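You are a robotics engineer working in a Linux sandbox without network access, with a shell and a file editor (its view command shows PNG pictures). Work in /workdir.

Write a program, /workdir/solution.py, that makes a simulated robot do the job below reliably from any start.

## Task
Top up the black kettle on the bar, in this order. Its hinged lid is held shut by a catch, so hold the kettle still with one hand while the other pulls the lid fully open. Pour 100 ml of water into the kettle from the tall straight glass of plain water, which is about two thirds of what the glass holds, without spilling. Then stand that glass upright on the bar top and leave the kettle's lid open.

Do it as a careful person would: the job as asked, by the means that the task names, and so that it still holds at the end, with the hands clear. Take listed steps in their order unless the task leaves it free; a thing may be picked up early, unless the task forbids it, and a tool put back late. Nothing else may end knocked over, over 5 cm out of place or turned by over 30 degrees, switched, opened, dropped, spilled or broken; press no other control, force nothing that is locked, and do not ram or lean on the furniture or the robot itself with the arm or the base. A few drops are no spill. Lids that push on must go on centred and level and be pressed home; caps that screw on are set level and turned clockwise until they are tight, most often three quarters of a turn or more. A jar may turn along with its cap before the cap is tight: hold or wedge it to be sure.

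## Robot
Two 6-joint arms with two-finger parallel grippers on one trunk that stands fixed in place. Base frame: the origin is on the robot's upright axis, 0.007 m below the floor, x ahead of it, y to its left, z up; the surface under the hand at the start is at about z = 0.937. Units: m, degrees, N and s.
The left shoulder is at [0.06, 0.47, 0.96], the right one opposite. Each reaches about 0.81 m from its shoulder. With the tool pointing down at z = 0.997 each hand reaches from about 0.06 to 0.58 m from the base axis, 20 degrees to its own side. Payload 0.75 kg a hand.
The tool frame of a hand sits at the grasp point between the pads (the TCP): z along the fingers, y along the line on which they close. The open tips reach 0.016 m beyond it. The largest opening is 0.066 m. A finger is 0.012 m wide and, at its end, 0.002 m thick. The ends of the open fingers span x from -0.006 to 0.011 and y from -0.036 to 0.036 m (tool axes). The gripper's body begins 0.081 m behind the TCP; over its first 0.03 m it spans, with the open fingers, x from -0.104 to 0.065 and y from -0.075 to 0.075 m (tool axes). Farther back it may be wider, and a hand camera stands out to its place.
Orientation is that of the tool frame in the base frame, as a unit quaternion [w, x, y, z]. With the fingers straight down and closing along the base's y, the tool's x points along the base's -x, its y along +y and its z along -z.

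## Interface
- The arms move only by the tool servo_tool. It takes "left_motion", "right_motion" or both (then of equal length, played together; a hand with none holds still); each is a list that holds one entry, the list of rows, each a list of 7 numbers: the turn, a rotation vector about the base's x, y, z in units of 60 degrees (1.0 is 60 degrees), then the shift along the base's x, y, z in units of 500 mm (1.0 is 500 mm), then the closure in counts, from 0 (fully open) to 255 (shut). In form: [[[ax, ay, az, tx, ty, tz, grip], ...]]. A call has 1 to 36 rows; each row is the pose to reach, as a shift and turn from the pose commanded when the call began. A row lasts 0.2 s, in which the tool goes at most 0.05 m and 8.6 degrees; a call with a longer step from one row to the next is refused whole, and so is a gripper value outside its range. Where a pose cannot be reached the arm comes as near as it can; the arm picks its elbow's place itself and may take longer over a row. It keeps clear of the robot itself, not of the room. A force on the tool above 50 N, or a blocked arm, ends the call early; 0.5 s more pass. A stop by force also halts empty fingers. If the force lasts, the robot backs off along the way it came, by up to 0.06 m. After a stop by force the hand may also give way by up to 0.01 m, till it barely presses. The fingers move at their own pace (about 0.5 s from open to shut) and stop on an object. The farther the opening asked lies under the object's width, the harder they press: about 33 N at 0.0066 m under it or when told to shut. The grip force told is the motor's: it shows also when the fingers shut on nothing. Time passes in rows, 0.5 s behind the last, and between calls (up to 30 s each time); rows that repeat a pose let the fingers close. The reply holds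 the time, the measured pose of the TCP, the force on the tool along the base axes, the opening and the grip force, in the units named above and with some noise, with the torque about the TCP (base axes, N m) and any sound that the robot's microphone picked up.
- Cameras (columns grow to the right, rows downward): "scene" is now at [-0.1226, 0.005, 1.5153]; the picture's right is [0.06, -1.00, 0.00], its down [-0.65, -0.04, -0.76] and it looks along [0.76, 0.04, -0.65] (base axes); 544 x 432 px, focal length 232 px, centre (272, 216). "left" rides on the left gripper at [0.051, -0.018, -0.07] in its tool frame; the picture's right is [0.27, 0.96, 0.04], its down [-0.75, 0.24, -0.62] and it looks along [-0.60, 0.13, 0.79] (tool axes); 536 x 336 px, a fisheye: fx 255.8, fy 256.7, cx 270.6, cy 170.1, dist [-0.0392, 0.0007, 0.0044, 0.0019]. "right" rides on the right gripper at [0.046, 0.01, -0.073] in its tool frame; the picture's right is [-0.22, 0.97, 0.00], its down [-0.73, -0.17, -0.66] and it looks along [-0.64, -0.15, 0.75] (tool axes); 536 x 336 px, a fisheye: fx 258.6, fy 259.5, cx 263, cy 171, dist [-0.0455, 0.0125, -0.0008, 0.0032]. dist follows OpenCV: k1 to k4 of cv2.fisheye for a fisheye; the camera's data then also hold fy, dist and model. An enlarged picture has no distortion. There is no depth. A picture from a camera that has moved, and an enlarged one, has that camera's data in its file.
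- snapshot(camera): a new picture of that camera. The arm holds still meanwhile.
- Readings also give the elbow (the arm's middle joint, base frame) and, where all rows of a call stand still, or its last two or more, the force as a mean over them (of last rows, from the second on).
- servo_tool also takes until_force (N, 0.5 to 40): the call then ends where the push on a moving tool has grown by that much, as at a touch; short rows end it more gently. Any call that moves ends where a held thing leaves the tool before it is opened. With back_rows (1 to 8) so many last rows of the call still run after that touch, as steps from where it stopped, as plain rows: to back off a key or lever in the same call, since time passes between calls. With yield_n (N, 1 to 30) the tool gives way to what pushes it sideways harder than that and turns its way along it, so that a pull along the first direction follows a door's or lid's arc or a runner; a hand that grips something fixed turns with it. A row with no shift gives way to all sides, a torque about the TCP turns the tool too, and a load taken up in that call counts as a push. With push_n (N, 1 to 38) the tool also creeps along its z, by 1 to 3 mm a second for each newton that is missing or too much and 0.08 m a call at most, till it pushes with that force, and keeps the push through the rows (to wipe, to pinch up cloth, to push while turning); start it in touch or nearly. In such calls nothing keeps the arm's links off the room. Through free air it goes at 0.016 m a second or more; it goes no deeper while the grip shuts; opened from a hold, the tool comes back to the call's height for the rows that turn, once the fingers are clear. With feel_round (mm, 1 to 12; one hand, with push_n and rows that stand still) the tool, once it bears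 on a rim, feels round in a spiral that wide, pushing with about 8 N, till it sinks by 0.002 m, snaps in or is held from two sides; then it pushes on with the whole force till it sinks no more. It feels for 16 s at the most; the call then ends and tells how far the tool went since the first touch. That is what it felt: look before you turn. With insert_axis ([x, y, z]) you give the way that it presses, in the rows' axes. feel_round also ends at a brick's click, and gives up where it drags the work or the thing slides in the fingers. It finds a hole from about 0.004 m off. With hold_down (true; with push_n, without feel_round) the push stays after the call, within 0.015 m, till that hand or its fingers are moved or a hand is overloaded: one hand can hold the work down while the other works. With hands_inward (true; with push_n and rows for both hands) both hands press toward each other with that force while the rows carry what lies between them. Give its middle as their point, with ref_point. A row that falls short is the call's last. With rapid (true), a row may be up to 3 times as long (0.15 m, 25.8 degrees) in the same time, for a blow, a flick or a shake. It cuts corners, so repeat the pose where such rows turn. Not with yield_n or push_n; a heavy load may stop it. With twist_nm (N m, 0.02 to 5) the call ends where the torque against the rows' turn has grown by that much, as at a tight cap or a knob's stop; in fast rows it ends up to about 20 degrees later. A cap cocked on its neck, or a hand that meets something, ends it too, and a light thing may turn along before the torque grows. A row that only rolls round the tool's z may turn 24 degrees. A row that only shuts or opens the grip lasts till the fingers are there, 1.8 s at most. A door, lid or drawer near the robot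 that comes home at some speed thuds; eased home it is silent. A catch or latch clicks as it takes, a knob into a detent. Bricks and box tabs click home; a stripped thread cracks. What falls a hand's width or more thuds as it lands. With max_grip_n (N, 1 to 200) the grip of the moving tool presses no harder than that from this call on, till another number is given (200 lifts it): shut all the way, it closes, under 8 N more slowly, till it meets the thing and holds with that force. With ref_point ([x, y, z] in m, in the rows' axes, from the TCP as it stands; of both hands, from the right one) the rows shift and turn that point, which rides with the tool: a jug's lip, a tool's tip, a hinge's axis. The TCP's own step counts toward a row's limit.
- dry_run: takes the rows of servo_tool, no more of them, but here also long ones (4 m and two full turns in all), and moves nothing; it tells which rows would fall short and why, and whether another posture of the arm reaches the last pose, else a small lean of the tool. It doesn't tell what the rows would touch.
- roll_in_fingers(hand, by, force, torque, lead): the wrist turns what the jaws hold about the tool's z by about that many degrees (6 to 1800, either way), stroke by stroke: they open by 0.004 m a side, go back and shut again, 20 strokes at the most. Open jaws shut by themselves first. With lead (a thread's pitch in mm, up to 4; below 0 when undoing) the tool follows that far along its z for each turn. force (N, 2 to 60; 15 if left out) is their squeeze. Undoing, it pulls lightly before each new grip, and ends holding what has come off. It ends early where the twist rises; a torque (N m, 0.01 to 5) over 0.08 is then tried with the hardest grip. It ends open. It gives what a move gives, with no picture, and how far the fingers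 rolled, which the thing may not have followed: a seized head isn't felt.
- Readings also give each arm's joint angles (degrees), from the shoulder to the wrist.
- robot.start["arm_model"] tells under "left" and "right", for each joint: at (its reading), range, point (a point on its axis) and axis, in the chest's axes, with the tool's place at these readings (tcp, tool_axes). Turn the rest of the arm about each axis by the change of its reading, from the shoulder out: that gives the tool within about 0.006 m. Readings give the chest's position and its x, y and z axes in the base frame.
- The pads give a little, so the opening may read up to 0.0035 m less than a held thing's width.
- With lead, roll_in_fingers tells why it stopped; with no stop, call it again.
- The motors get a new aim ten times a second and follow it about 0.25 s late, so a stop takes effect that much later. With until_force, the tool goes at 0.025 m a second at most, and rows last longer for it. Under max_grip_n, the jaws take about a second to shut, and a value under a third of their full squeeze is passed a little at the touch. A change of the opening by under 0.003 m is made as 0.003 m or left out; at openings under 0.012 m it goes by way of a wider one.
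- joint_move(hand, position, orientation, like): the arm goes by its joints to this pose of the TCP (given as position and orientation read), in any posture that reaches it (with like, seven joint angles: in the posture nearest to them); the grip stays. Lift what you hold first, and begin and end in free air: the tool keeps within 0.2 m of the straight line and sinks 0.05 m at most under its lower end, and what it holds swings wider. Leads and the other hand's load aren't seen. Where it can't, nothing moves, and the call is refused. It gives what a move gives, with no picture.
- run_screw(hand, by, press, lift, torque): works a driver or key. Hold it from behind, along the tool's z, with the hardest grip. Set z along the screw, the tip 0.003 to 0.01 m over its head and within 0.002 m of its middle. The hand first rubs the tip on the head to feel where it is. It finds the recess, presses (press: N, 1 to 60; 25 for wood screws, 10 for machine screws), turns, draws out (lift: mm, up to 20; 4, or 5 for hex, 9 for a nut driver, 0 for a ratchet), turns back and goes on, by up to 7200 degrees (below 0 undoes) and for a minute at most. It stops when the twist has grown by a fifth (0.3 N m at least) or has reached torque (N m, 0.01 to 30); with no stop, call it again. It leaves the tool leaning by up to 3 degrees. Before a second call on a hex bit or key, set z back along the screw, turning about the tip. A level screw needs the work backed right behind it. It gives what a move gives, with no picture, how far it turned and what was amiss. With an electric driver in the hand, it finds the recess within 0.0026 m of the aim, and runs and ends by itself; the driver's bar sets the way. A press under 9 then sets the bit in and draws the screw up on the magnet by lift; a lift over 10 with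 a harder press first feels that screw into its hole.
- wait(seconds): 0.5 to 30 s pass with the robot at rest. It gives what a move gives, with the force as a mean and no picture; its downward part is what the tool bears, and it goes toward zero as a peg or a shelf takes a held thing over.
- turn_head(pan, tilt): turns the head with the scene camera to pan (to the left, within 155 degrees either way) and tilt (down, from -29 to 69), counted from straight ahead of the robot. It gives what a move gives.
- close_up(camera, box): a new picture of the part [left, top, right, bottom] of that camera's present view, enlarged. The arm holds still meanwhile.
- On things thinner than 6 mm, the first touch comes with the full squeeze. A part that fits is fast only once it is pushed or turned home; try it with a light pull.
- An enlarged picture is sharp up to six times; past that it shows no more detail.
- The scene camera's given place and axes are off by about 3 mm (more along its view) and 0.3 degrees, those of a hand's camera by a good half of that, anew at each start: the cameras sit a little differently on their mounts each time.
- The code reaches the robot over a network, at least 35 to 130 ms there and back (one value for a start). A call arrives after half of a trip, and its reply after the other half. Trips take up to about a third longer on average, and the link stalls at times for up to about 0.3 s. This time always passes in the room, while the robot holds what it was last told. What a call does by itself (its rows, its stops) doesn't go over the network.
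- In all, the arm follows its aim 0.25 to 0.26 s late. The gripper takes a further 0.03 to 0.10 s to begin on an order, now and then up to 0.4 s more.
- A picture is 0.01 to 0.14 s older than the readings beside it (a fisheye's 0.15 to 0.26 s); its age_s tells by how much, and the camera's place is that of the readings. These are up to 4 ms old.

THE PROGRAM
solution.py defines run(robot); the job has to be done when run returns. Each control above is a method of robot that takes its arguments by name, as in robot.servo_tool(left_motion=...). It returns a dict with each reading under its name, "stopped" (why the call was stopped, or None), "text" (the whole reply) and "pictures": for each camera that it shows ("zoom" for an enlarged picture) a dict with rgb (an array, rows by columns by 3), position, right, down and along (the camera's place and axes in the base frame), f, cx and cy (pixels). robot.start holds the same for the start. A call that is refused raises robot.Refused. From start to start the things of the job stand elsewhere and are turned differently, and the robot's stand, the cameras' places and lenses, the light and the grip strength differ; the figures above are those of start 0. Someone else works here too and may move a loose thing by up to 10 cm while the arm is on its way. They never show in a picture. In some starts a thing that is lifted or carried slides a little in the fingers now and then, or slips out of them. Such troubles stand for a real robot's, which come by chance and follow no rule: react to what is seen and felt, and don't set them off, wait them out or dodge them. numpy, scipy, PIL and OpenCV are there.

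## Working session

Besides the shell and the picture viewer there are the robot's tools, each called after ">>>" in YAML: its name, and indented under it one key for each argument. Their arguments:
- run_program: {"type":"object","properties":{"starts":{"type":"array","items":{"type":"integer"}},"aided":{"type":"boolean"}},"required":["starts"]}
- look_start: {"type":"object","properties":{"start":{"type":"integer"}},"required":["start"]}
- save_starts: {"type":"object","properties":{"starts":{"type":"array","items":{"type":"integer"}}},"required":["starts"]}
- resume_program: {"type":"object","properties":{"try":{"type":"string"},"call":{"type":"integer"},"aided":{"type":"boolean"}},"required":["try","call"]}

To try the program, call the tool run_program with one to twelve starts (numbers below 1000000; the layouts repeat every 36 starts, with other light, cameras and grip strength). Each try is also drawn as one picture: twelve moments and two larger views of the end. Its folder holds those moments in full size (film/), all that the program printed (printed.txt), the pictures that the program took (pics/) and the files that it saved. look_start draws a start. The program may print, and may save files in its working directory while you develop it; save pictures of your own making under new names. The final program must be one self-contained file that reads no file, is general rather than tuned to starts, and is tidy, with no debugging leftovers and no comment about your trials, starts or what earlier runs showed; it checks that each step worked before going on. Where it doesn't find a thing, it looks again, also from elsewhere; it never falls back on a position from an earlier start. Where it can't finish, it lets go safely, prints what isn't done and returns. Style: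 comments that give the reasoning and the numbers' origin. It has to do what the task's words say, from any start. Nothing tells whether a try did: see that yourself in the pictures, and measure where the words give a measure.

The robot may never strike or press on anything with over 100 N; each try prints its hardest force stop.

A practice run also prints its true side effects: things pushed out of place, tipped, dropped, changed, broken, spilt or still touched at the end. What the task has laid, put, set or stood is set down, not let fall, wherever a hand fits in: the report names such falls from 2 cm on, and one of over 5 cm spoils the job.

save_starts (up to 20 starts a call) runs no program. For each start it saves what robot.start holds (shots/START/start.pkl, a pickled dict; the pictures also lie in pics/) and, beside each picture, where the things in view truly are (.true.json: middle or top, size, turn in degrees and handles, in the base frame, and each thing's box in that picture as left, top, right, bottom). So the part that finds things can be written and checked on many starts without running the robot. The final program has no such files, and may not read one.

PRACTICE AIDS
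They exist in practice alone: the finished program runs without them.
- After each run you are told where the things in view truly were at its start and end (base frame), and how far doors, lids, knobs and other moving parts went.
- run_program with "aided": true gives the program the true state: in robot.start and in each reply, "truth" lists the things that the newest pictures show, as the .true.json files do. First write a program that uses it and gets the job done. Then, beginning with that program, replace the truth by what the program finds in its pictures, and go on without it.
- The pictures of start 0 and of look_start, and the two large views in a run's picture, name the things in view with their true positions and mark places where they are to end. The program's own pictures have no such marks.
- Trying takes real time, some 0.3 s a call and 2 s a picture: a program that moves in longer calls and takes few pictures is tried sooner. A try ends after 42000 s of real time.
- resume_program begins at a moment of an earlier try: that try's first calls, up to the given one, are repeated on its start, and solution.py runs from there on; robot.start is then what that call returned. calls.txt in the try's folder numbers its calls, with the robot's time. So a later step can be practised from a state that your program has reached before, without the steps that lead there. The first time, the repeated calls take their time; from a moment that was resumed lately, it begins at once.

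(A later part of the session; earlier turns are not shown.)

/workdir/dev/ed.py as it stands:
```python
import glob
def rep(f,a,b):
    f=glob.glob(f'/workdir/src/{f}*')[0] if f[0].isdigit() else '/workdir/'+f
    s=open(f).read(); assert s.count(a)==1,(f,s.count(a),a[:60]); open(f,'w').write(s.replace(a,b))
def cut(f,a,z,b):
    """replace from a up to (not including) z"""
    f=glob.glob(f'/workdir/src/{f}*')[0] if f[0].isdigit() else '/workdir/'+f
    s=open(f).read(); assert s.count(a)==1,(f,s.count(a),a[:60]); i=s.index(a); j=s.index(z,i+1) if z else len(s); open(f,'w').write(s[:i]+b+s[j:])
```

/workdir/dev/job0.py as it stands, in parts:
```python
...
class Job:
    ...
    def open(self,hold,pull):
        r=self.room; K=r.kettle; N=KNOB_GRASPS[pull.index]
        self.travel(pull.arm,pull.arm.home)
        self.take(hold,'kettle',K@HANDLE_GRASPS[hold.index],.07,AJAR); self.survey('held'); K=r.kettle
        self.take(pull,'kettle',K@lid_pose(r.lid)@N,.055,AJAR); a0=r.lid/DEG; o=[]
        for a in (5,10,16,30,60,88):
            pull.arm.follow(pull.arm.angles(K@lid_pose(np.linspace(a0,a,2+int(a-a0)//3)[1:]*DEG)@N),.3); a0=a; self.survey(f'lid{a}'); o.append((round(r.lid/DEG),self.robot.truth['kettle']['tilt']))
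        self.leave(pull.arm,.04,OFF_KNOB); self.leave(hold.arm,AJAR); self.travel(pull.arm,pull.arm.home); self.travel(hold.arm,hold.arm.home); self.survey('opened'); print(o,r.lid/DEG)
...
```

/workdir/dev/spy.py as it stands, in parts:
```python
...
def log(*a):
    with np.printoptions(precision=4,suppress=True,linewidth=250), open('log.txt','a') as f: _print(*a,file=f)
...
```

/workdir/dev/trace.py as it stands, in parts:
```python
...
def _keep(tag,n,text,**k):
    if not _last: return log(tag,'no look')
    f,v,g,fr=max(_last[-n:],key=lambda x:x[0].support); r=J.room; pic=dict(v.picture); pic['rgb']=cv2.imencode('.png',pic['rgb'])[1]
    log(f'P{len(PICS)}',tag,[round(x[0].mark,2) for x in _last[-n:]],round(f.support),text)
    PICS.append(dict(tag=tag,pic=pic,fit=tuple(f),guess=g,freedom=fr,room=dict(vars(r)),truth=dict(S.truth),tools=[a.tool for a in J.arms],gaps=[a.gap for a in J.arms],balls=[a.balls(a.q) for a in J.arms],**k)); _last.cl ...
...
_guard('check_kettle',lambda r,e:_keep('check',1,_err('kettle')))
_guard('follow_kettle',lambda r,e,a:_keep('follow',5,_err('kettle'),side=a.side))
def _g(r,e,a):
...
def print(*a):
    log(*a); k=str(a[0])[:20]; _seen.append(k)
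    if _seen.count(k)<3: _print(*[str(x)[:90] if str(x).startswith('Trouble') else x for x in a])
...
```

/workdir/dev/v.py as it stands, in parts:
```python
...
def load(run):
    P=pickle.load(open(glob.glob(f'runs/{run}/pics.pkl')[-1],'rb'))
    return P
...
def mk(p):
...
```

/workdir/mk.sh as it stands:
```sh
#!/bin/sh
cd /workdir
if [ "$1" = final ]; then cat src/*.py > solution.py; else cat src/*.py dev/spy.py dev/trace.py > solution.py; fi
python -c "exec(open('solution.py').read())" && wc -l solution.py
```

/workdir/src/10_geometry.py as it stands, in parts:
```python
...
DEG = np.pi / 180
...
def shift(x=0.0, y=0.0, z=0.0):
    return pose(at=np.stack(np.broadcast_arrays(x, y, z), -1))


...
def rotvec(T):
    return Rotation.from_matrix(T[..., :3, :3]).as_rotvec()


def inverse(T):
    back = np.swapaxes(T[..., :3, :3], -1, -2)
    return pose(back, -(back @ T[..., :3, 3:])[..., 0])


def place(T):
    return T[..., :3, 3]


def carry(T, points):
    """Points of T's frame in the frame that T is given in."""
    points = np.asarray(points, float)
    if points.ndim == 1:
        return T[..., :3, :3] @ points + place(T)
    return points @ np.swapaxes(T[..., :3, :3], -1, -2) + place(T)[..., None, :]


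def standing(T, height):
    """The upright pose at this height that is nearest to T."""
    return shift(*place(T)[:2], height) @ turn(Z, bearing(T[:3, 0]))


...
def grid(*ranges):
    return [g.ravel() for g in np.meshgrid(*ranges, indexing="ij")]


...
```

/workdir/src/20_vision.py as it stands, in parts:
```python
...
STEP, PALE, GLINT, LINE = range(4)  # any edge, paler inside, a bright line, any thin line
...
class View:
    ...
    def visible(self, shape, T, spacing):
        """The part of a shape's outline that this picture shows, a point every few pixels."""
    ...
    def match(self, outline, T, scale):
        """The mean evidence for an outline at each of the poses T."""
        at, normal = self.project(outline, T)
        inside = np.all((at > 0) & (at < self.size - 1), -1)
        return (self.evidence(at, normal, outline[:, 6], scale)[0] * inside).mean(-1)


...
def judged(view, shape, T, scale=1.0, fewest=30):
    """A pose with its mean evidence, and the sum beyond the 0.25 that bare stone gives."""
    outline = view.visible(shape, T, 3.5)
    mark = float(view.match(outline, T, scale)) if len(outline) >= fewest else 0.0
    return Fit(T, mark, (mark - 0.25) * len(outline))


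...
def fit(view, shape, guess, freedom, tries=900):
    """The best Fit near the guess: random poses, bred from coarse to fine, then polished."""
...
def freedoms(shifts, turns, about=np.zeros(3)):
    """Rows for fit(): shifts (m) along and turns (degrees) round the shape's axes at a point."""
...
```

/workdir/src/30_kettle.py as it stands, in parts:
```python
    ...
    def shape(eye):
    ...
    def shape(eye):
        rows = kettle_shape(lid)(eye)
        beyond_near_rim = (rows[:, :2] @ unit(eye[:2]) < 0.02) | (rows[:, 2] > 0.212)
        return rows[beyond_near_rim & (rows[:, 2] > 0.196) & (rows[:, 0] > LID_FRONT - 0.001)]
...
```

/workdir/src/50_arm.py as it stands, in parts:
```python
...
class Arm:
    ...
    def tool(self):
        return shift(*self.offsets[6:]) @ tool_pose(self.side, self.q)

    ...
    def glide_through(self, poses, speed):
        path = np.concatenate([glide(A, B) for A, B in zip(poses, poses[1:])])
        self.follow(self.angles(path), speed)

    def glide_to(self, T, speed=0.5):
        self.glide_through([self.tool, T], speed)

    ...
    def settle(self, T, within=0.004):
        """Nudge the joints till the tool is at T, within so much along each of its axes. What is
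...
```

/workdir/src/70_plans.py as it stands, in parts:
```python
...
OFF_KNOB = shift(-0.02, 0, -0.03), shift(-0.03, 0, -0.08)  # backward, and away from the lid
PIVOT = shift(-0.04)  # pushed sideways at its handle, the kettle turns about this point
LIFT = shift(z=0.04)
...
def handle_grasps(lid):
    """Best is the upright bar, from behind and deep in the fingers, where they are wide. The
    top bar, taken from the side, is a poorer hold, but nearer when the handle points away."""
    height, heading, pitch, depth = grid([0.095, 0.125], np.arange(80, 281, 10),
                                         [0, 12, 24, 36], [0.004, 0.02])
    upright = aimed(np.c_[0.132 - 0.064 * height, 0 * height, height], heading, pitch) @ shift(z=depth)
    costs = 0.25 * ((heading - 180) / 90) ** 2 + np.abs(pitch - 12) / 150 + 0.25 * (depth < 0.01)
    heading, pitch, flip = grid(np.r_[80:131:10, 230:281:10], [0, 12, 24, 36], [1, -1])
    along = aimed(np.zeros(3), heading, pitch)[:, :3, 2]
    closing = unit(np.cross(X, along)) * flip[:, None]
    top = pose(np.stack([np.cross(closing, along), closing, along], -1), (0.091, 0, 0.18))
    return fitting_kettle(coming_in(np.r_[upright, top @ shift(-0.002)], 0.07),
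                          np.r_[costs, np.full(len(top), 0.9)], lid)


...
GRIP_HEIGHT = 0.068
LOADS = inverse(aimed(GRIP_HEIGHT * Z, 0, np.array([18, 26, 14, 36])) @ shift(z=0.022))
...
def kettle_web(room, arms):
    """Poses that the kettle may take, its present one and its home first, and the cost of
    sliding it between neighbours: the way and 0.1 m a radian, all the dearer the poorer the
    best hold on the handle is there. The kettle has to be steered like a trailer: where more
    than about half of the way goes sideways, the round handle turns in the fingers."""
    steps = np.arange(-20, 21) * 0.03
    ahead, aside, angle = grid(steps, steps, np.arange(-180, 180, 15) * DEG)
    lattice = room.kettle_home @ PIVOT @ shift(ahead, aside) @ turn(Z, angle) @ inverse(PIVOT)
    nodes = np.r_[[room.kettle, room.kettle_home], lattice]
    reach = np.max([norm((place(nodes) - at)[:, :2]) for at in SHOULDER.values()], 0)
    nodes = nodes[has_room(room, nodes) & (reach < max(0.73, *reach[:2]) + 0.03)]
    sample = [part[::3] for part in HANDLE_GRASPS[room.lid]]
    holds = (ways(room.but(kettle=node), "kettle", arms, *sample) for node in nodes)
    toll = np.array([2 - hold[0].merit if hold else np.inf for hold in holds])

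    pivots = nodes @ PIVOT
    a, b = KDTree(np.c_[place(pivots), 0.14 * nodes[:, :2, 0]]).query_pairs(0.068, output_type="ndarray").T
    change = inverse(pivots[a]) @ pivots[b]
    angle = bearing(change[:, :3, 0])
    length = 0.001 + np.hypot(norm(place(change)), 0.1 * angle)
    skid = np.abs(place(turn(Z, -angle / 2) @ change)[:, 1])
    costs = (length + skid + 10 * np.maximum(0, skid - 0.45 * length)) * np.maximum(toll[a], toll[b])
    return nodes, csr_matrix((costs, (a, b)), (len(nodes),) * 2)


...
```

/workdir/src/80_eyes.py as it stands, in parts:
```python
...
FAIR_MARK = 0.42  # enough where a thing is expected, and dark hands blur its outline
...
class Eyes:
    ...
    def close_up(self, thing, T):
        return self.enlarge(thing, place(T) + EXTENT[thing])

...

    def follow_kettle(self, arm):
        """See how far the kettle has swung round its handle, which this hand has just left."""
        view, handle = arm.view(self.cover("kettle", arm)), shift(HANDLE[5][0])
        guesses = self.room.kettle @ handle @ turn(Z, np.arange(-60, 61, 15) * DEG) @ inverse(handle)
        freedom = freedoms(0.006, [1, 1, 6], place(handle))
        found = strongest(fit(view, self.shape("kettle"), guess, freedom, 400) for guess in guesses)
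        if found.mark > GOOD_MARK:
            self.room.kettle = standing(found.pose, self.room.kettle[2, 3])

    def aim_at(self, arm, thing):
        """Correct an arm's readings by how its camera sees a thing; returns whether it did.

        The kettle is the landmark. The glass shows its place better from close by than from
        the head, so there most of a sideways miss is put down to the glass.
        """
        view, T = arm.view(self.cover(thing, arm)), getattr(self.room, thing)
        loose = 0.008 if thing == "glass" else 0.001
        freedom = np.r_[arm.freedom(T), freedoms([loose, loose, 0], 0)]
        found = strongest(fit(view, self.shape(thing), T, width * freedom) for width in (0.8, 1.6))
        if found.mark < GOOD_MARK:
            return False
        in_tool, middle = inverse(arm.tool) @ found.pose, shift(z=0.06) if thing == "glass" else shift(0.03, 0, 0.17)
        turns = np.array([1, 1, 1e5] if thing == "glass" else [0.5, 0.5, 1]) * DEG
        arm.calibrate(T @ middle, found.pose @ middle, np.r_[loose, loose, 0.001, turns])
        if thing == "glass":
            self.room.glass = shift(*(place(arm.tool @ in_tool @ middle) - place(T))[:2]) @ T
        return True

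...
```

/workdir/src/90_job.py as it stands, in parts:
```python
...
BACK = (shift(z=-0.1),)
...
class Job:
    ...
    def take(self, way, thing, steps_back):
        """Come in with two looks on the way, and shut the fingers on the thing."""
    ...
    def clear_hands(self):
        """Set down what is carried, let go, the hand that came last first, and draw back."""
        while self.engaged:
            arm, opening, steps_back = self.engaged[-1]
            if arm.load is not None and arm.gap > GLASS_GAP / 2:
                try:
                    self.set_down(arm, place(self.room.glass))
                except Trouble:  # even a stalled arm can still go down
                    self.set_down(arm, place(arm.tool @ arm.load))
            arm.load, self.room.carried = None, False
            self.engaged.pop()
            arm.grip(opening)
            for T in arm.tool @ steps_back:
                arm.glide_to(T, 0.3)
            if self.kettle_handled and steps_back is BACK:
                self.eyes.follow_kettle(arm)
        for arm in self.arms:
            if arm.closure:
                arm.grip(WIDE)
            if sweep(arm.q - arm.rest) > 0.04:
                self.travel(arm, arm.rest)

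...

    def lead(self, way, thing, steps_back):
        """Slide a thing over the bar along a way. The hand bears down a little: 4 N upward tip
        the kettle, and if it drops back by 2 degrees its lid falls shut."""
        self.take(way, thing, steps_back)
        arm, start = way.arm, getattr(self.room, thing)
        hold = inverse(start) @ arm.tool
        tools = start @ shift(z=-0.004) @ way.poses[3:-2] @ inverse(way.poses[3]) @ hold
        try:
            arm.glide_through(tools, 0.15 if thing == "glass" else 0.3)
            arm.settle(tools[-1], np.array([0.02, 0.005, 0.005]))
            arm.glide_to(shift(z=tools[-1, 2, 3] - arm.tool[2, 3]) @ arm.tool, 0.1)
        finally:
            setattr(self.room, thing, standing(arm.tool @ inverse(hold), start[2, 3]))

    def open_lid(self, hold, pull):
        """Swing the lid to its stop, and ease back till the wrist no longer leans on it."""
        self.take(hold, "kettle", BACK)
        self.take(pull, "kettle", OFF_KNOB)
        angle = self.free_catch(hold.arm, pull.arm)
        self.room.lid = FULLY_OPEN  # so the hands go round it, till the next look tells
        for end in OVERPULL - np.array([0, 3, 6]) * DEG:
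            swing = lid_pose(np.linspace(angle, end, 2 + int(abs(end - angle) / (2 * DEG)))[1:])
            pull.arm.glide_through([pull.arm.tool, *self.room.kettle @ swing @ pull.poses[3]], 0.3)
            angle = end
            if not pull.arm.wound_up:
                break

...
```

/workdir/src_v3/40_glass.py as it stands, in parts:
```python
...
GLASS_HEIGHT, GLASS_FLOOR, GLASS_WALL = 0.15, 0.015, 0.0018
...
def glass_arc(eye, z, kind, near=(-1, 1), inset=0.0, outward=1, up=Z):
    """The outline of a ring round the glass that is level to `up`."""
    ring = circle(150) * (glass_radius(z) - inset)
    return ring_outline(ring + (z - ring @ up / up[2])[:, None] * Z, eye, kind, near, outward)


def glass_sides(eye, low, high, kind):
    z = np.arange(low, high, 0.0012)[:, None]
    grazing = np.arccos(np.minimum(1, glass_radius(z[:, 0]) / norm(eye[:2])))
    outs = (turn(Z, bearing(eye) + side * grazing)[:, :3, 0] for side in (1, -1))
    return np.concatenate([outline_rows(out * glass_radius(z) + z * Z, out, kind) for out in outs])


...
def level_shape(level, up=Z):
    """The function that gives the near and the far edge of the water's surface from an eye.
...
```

```bash
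cd /workdir && cat > dev/a14.py <<'E'
import re,glob,sys,numpy as np
for pat in sys.argv[1:]:
    rows=[]
    for f in sorted(glob.glob(f'runs/{pat}/log.txt')):
        cur=None
        for l in open(f):
            m=re.match(r'LEAD kettle (\w+) \((\d+),(-?\d+),z([\d.]+)\) ([-\d.]+) \[(.*)\]',l)
            if m: cur=[f[5:-8].replace('_start',':'),m[1][0],int(m[2]),int(m[3]),float(m[4]),[int(x) for x in m[6].split()],'']
            elif l.startswith('LEAD'): cur=None
            m=re.match(r'TRUTH led K \[.*?\] [-\d.]+ (\d+)',l)
            if m and cur: cur[-1]='t'+m[1]
            m=re.match(r'SLID err \[(.*)\]',l)
            if m and cur: rows.append(cur+[[int(x) for x in m[1].split()]]); cur=None
    e=np.array([r[-1][3]*np.sign(r[5][3]) for r in rows if abs(r[5][3])>40])
    print(pat,len(e),np.percentile(e,[0,10,25,50,75,90,100]).round())
    for r in rows:
        if abs(r[-1][3])>12 or r[6] not in('','t0','t1'): print('  ',*r)
E
python dev/a14.py '02[2-9]*' '03[0-2]*' '03[7-9]*'
```

```text
02[2-9]* 62 [-51. -45. -32.  -4.   1.   3.  46.]
   026:1 r 170 12 0.09 [100, -58, 0, -112]  [5, -2, 1, 36]
   026:5 r 170 0 0.13 [-6, -46, 0, -50]  [-2, 25, 0, 17]
   026:9 r 170 12 0.09 [77, -240, -1, 105]  [60, 97, 0, -51]
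   026:9 r 170 0 0.13 [37, -108, 0, 51]  [14, 39, 0, -18]
   026:9 r 170 12 0.12 [280, 15, 0, -43]  [7, -34, 1, 15]
   028:15 l 220 0 0.1 [87, -130, 0, -88]  [27, 77, 0, -34]
   028:15 l 250 12 0.12 [26, -22, 0, -8]  [4, 30, 0, -14]
   029:2 r 80 0 0.13 [-20, -9, 0, -105]  [35, 91, -4, -46]
   029:33 r 200 12 0.12 [-12, 2, 0, -45]  [9, 7, 0, 45]
   029:33 r 200 12 0.12 [-12, 2, 0, -45]  [10, 7, 0, 45]
   029:33 r 200 12 0.12 [-12, 2, 0, -45]  [10, 7, 0, 45]
   029:33 r 200 12 0.12 [-12, 2, 0, -45]  [10, 7, 0, 45]
   029:33 r 200 12 0.12 [-12, 2, 0, -45]  [10, 7, 0, 45]
   029:33 r 200 12 0.12 [-12, 2, 0, -45]  [10, 7, 0, 45]
   029:33 r 200 12 0.12 [-12, 2, 0, -45]  [10, 7, 0, 45]
   029:33 r 200 12 0.12 [-12, 2, 0, -45]  [10, 7, 0, 45]
   029:33 r 200 12 0.12 [-12, 2, 0, -45]  [10, 7, 0, 45]
   029:33 r 200 12 0.12 [-12, 2, 0, -45]  [10, 7, 0, 45]
   029:33 r 200 12 0.12 [-12, 2, 0, -45]  [10, 7, 0, 45]
   029:33 r 200 12 0.12 [-12, 2, 0, -45]  [10, 7, 0, 45]
   029:33 r 200 12 0.12 [-12, 2, 0, -45]  [10, 7, 0, 45]
   029:33 r 200 12 0.12 [-12, 2, 0, -45]  [10, 7, 0, 45]
03[0-2]* 14 [-32.  -6.  -4.  -0.   2.   3.  45.]
   032:2 r 80 0 0.13 [-20, -39, 0, -105]  [26, 83, -3, -45]
   032:2 r 110 36 0.11 [-186, -163, 1, 36]  [12, 21, 1, -20]
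   032:30 r 180 0 0.13 [21, -46, 1, -88]  [-27, 23, 0, 32]
03[7-9]* 48 [-24.  -4.  -0.   1.   7.  33.  69.]
   037:2 r 80 0 0.13 [-20, -39, 0, -105] t3 [11, 70, 0, -35]
   037:2 r 150 12 0.12 [25, -70, 0, -40] t2 [13, 49, -1, -19]
   038:114 r 90 0 0.13 [10, 51, 0, -105] t0 [19, 55, 0, -29]
   038:114 r 210 12 0.12 [36, -25, 0, -16] t1 [10, 36, 0, -16]
   038:114 r 100 0 0.13 [112, 4, 0, 74] t0 [7, -32, 0, 13]
   038:115 l 200 0 0.13 [71, 9, 0, 62] t0 [13, -52, 0, 26]
   039:115 l 190 0 0.13 [60, 5, -1, 75] t0 [20, -46, 2, 24]
   039:124 r 100 0 0.13 [-10, 20, 0, -90] t1 [81, 108, 2, -69]
   039:124 r 180 0 0.13 [20, 33, -2, 84] t10 [16, -79, 1, 38]
   039:124 r 130 0 0.13 [-107, 78, -1, -68] t1 [12, -45, 1, 24]
   039:124 r 120 0 0.13 [22, 91, 0, 82] t3 [13, -80, 0, 32]
   039:124 r 100 0 0.1 [14, 49, 0, -107] t0 [61, 96, 1, -57]
   039:124 r 90 0 0.13 [-85, 17, -1, 44] t2 [-13, -7, 1, 3]
   039:124 r 100 0 0.1 [1, -33, -1, -93] t2 [56, 105, 1, -57]
```

```bash
cd /workdir && cat /tmp/a13.txt; python - <<'E'
exec(open('dev/ed.py').read())
cut('90','    def lead(self','    def open_lid(','''    def lead(self, way, thing, steps_back):
        """Slide a thing over the bar along a way, as long as it follows the hand to 20 degrees.
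        The hand bears down a little: 4 N upward tip the kettle, and if it drops back by 2
        degrees its lid falls shut."""
        self.take(way, thing, steps_back)
        room, arm, start = self.room, way.arm, getattr(self.room, thing)
        hold = inverse(start) @ arm.tool
        tools = start @ shift(z=-0.003) @ way.poses[3:-2] @ inverse(way.poses[3]) @ hold
        for pair in zip(tools, tools[1:]):
            in_tool = inverse(arm.tool) @ getattr(room, thing)
            arm.glide_through(pair, 0.15 if thing == "glass" else 0.3)
            setattr(room, thing, standing(arm.tool @ in_tool, start[2, 3]))
            if thing == "kettle":
                self.eyes.follow_kettle(arm)
                if abs(rotvec(room.kettle @ hold @ inverse(arm.tool))[2]) > 20 * DEG:
                    break
        else:
            arm.settle(tools[-1], np.array([0.02, 0.005, 0.005]))
        arm.glide_to(shift(z=tools[-1, 2, 3] - arm.tool[2, 3]) @ arm.tool, 0.1)

''')
rep('90','''            if self.kettle_handled and steps_back is BACK:
                self.eyes.follow_kettle(arm)
''','')
cut('80','    def follow_kettle','    def aim_at','''    def follow_kettle(self, arm):
        """See how far the kettle has swung round the fingers that lead it, unless the arm hides it."""
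        T = self.room.kettle
        freedom = freedoms([0.006, 0.006, 0.002], [1.5, 1.5, 7], carry(inverse(T), place(arm.tool)))
        found = fit(self.close_up("kettle", T), self.shape("kettle"), T, freedom)
        if found.mark > FAIR_MARK:
            self.room.kettle = standing(found.pose, T[2, 3])

''')
rep('70','''    height, heading, pitch, depth = grid([0.095, 0.125], np.arange(80, 281, 10),
                                         [0, 12, 24, 36], [0.004, 0.02])
''','''    height, heading, pitch, depth = grid([0.08, 0.1, 0.125], np.arange(80, 281, 10),
                                         [0, 12, 24, 36], [0.004, 0.02])
''')
rep('70','''+ 0.25 * (depth < 0.01)
''','''+ 0.25 * (depth < 0.01)
    costs += 4 * (height - 0.09)
''')
rep('70','''    """Best is the upright bar, from behind and deep in the fingers, where they are wide. The
    top bar, taken from the side, is a poorer hold, but nearer when the handle points away."""''','''    """Best is the upright bar, from behind, deep in the fingers, where they are wide, and low,
    so that a push does not tip the kettle. The top bar, taken from the side, is a poorer hold,
    but nearer when the handle points away."""''')
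rep('70','PIVOT = shift(-0.04)','PIVOT = shift(-0.03)')
rep('70','part[::3]','part[::5]')
rep('dev/trace.py',"_keep('follow',5,","_keep('follow',1,")
E
./mk.sh
cat > dev/a15.py <<'E'
exec(open('dev/v.py').read().split("if __name__")[0])
rim=lambda eye:glass_arc(eye, GLASS_HEIGHT - 0.001, LINE, inset=GLASS_WALL / 2)
sides=lambda eye:glass_sides(eye, 0.005, 0.146, LINE)
R=[]
for f in sorted(glob.glob('runs/03[2-9]*/pics.pkl')):
    for i,p in enumerate(pickle.load(open(f,'rb'))):
        if p['tag']=='gauge':
            v,sh,r=mk(p); T=p['fit'][0]; k=p['side']=='right'; L=inverse(p['tools'][k])@T; h=carry(inverse(L),carry(LOADS[0], GRIP_HEIGHT * Z))[2]-GRIP_HEIGHT
            lv=judged(v,level_shape(p['level'],T[2,:3]),T,1.4,8).mark if 'level' in p else np.nan
            R.append((f[5:-9],i,h*1e3,p['fit'][1],judged(v,rim,T,1,5).mark,len(v.visible(rim,T,3.5)),judged(v,sides,T,1,5).mark,len(v.visible(sides,T,3.5)),lv))
A=np.array([r[2:] for r in R]); np.set_printoptions(precision=2)
m=A[:,0]<15; print(m.sum()); print(np.nanpercentile(A[m],[0,2,10,50,100],axis=0))
for r,a in zip(R,A):
    if a[0]>15 or a[2]<.45 or a[1]<.63 or a[6]<.45: print(r[:2],a)
E
OMP_NUM_THREADS=1 python dev/a15.py
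```

```text
1935 solution.py
168
[[ -3.86   0.57   0.     0.     0.57  78.     0.37]
 [ -2.17   0.62   0.     0.     0.66  86.     0.45]
 [ -1.03   0.68   0.35  14.4    0.73  93.7    0.54]
 [  0.02   0.75   0.52  36.     0.8  123.5    0.64]
 [ 11.73   0.89   0.91  55.     0.89 159.     0.84]]
('032_start12', 90) [  0.02   0.66   0.41  37.     0.73 136.      nan]
('032_start12', 91) [ -0.03   0.69   0.43  33.     0.75 131.     0.65]
('032_start12', 94) [ -0.09   0.75   0.45  25.     0.81 126.     0.69]
('032_start12', 97) [ -0.09   0.74   0.45  24.     0.8  126.     0.54]
('032_start2', 64) [  0.02   0.77   0.42  46.     0.88 148.      nan]
('032_start2', 67) [  0.03   0.74   0.39  46.     0.85 141.      nan]
('032_start22', 40) [  0.03   0.78   0.44  19.     0.83 143.     0.67]
('032_start22', 42) [  0.04   0.83   0.45  18.     0.88 142.      nan]
('032_start22', 45) [  0.05   0.8    0.31  16.     0.85 141.      nan]
('032_start22', 46) [  0.04   0.72   0.4   18.     0.76 141.     0.45]
('032_start30', 38) [-0.1   0.72  0.31 31.    0.86 90.     nan]
('037_start0', 28) [ 0.04  0.63  0.38 39.    0.73 99.     nan]
('037_start0', 36) [ -1.44   0.64   0.41  39.     0.73 101.      nan]
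('037_start12', 36) [  3.14   0.78   0.39  32.     0.86 140.      nan]
('037_start2', 52) [ -1.49   0.69   0.43  44.     0.78 137.      nan]
('037_start30', 40) [57.25  0.71  0.68 77.    0.74 84.     nan]
('037_start30', 41) [57.31  0.73  0.67 78.    0.8  79.     nan]
('037_start30', 50) [ 1.57  0.68  0.25 27.    0.81 86.     nan]
('037_start30', 51) [ 1.68  0.73  0.44 28.    0.82 86.    0.68]
('037_start30', 54) [ 1.69  0.73  0.44 29.    0.82 86.    0.55]
('038_start111', 29) [ 0.61  0.7   0.42 29.    0.79 93.    0.61]
('038_start114', 42) [ -0.01   0.77   0.41  23.     0.82 151.     0.63]
('038_start114', 48) [  1.82   0.75   0.41  23.     0.8  152.     0.68]
('038_start115', 29) [68.36  0.69  0.58 83.    0.81 84.     nan]
('038_start115', 30) [150.8    0.83   0.83  37.     0.     0.      nan]
('038_start115', 31) [150.86   0.76   0.76  36.     0.     0.      nan]
('038_start115', 32) [150.91   0.77   0.77  37.     0.     0.      nan]
('038_start115', 33) [150.93   0.8    0.8   36.     0.     0.      nan]
('038_start115', 34) [150.99   0.75   0.75  36.     0.     0.      nan]
('038_start115', 35) [150.38   0.     0.79  27.     0.     0.      nan]
('038_start115', 36) [150.99   0.31   0.31  38.     0.     0.      nan]
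('038_start115', 37) [151.02   0.31   0.31  41.     0.     0.      nan]
('038_start115', 38) [150.93   0.28   0.28  37.     0.     0.      nan]
('038_start115', 39) [151.05   0.3    0.3   38.     0.     0.      nan]
('038_start115', 40) [150.99   0.32   0.32  39.     0.     0.      nan]
('038_start115', 41) [151.07   0.28   0.28  39.     0.     0.      nan]
('038_start115', 42) [151.     0.24   0.24  38.     0.     0.      nan]
('038_start115', 43) [150.98   0.28   0.28  38.     0.     0.      nan]
('038_start115', 44) [151.04   0.32   0.32  36.     0.     0.      nan]
('038_start115', 45) [151.11   0.27   0.27  36.     0.     0.      nan]
('038_start115', 46) [150.98   0.32   0.32  35.     0.     0.      nan]
('038_start115', 47) [150.92   0.29   0.29  35.     0.     0.      nan]
('038_start115', 48) [151.12   0.34   0.34  36.     0.     0.      nan]
('038_start115', 49) [150.8    0.33   0.33  34.     0.     0.      nan]
('038_start115', 50) [150.96   0.34   0.34  35.     0.     0.      nan]
('038_start115', 51) [150.89   0.31   0.31  34.     0.     0.      nan]
('038_start115', 52) [150.98   0.29   0.29  38.     0.     0.      nan]
('038_start115', 53) [150.92   0.3    0.3   36.     0.     0.      nan]
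('038_start115', 54) [151.06   0.27   0.27  39.     0.     0.      nan]
('038_start115', 55) [150.89   0.26   0.26  36.     0.     0.      nan]
('038_start115', 56) [151.13   0.28   0.28  39.     0.     0.      nan]
('038_start115', 57) [151.08   0.36   0.36  40.     0.     0.      nan]
('038_start115', 58) [151.03   0.28   0.28  41.     0.     0.      nan]
('038_start115', 59) [151.09   0.32   0.32  38.     0.     0.      nan]
('038_start116', 22) [  0.02   0.61   0.64  44.     0.6  123.      nan]
('038_start116', 23) [  0.03   0.61   0.47  47.     0.65 134.     0.76]
('038_start116', 26) [ -0.56   0.57   0.39  44.     0.63 131.     0.62]
('038_start118', 23) [ -0.87   0.76   0.     0.     0.76 113.     0.46]
('038_start118', 25) [ 11.56   0.72   0.28  11.     0.76 113.      nan]
('038_start118', 26) [ 11.73   0.69   0.4   18.     0.74 112.      nan]
('038_start118', 33) [ -0.22   0.71   0.38  23.     0.78 114.     0.84]
('038_start118', 35) [  2.19   0.72   0.08  25.     0.86 115.      nan]
('038_start118', 39) [ 1.56  0.82  0.    0.    0.82 98.    0.67]
('038_start118', 40) [ 1.56  0.82  0.    0.    0.82 97.     nan]
('038_start119', 29) [ -0.02   0.71   0.45  41.     0.78 144.     0.61]
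('038_start119', 32) [ -0.02   0.69   0.43  42.     0.77 143.     0.7 ]
('038_start121', 28) [ 56.51   0.73   0.57  90.     0.86 111.      nan]
('038_start121', 29) [ 56.43   0.68   0.56  80.     0.76 110.      nan]
('038_start121', 35) [ 29.86   0.71   0.6   77.     0.77 141.      nan]
('038_start121', 36) [ 29.86   0.68   0.54  81.     0.76 142.      nan]
('038_start121', 50) [ -0.99   0.7    0.42  34.     0.79 109.      nan]
('039_start115', 35) [  2.12   0.74   0.45  43.     0.82 157.     0.61]
('039_start122', 32) [  2.42   0.74   0.44  21.     0.79 106.     0.7 ]
('039_start122', 36) [ 3.01  0.78  0.    0.    0.78 95.     nan]
('039_start124', 56) [ -0.04   0.57   0.     0.     0.57 127.     0.37]
('039_start124', 58) [77.71  0.6   0.52 99.    0.69 95.     nan]
('039_start124', 59) [ 79.55   0.75   0.8  107.     0.67  81.      nan]
('039_start124', 69) [  2.03   0.79   0.     0.     0.79 125.     0.66]
('039_start124', 71) [  1.99   0.87   0.     0.     0.87 127.      nan]
('039_start124', 72) [  2.32   0.74   0.13  12.     0.8  121.     0.61]
('039_start124', 73) [  1.85   0.75   0.     0.     0.75 114.      nan]
('039_start125', 29) [  0.     0.66   0.35  44.     0.76 128.     0.56]
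('039_start125', 32) [  0.44   0.67   0.36  45.     0.79 118.     0.64]
('039_start125', 35) [  0.44   0.69   0.41  45.     0.81 105.     0.62]
('039_start127', 35) [  2.4    0.81   0.29  10.     0.86 106.     0.61]
('039_start127', 37) [  2.36   0.81   0.29   7.     0.84 107.      nan]
('039_start129', 22) [ 27.66   0.64   0.47  77.     0.74 138.      nan]
('039_start129', 23) [ 27.67   0.66   0.51  80.     0.75 134.      nan]
```

```bash
cd /workdir && ls && cat /tmp/a13.txt; wc -l src/*.py; cat mk.sh; ps aux | grep python | head
```

```text
dev
mk.sh
mont.py
pics
runs
shots
solution.py
src
src_v1
src_v2
src_v3
start0
tab.py
tab2.py
  203 src/10_geometry.py
  220 src/20_vision.py
  110 src/30_kettle.py
   64 src/40_glass.py
  217 src/50_arm.py
  141 src/60_room.py
   95 src/65_find.py
  276 src/70_plans.py
  165 src/80_eyes.py
  310 src/90_job.py
 1801 total
#!/bin/sh
cd /workdir
if [ "$1" = final ]; then cat src/*.py > solution.py; else cat src/*.py dev/spy.py dev/trace.py > solution.py; fi
python -c "exec(open('solution.py').read())" && wc -l solution.py
agent     9154  0.0  0.0   4320  2612 ?        S    18:16   0:00 grep python
```

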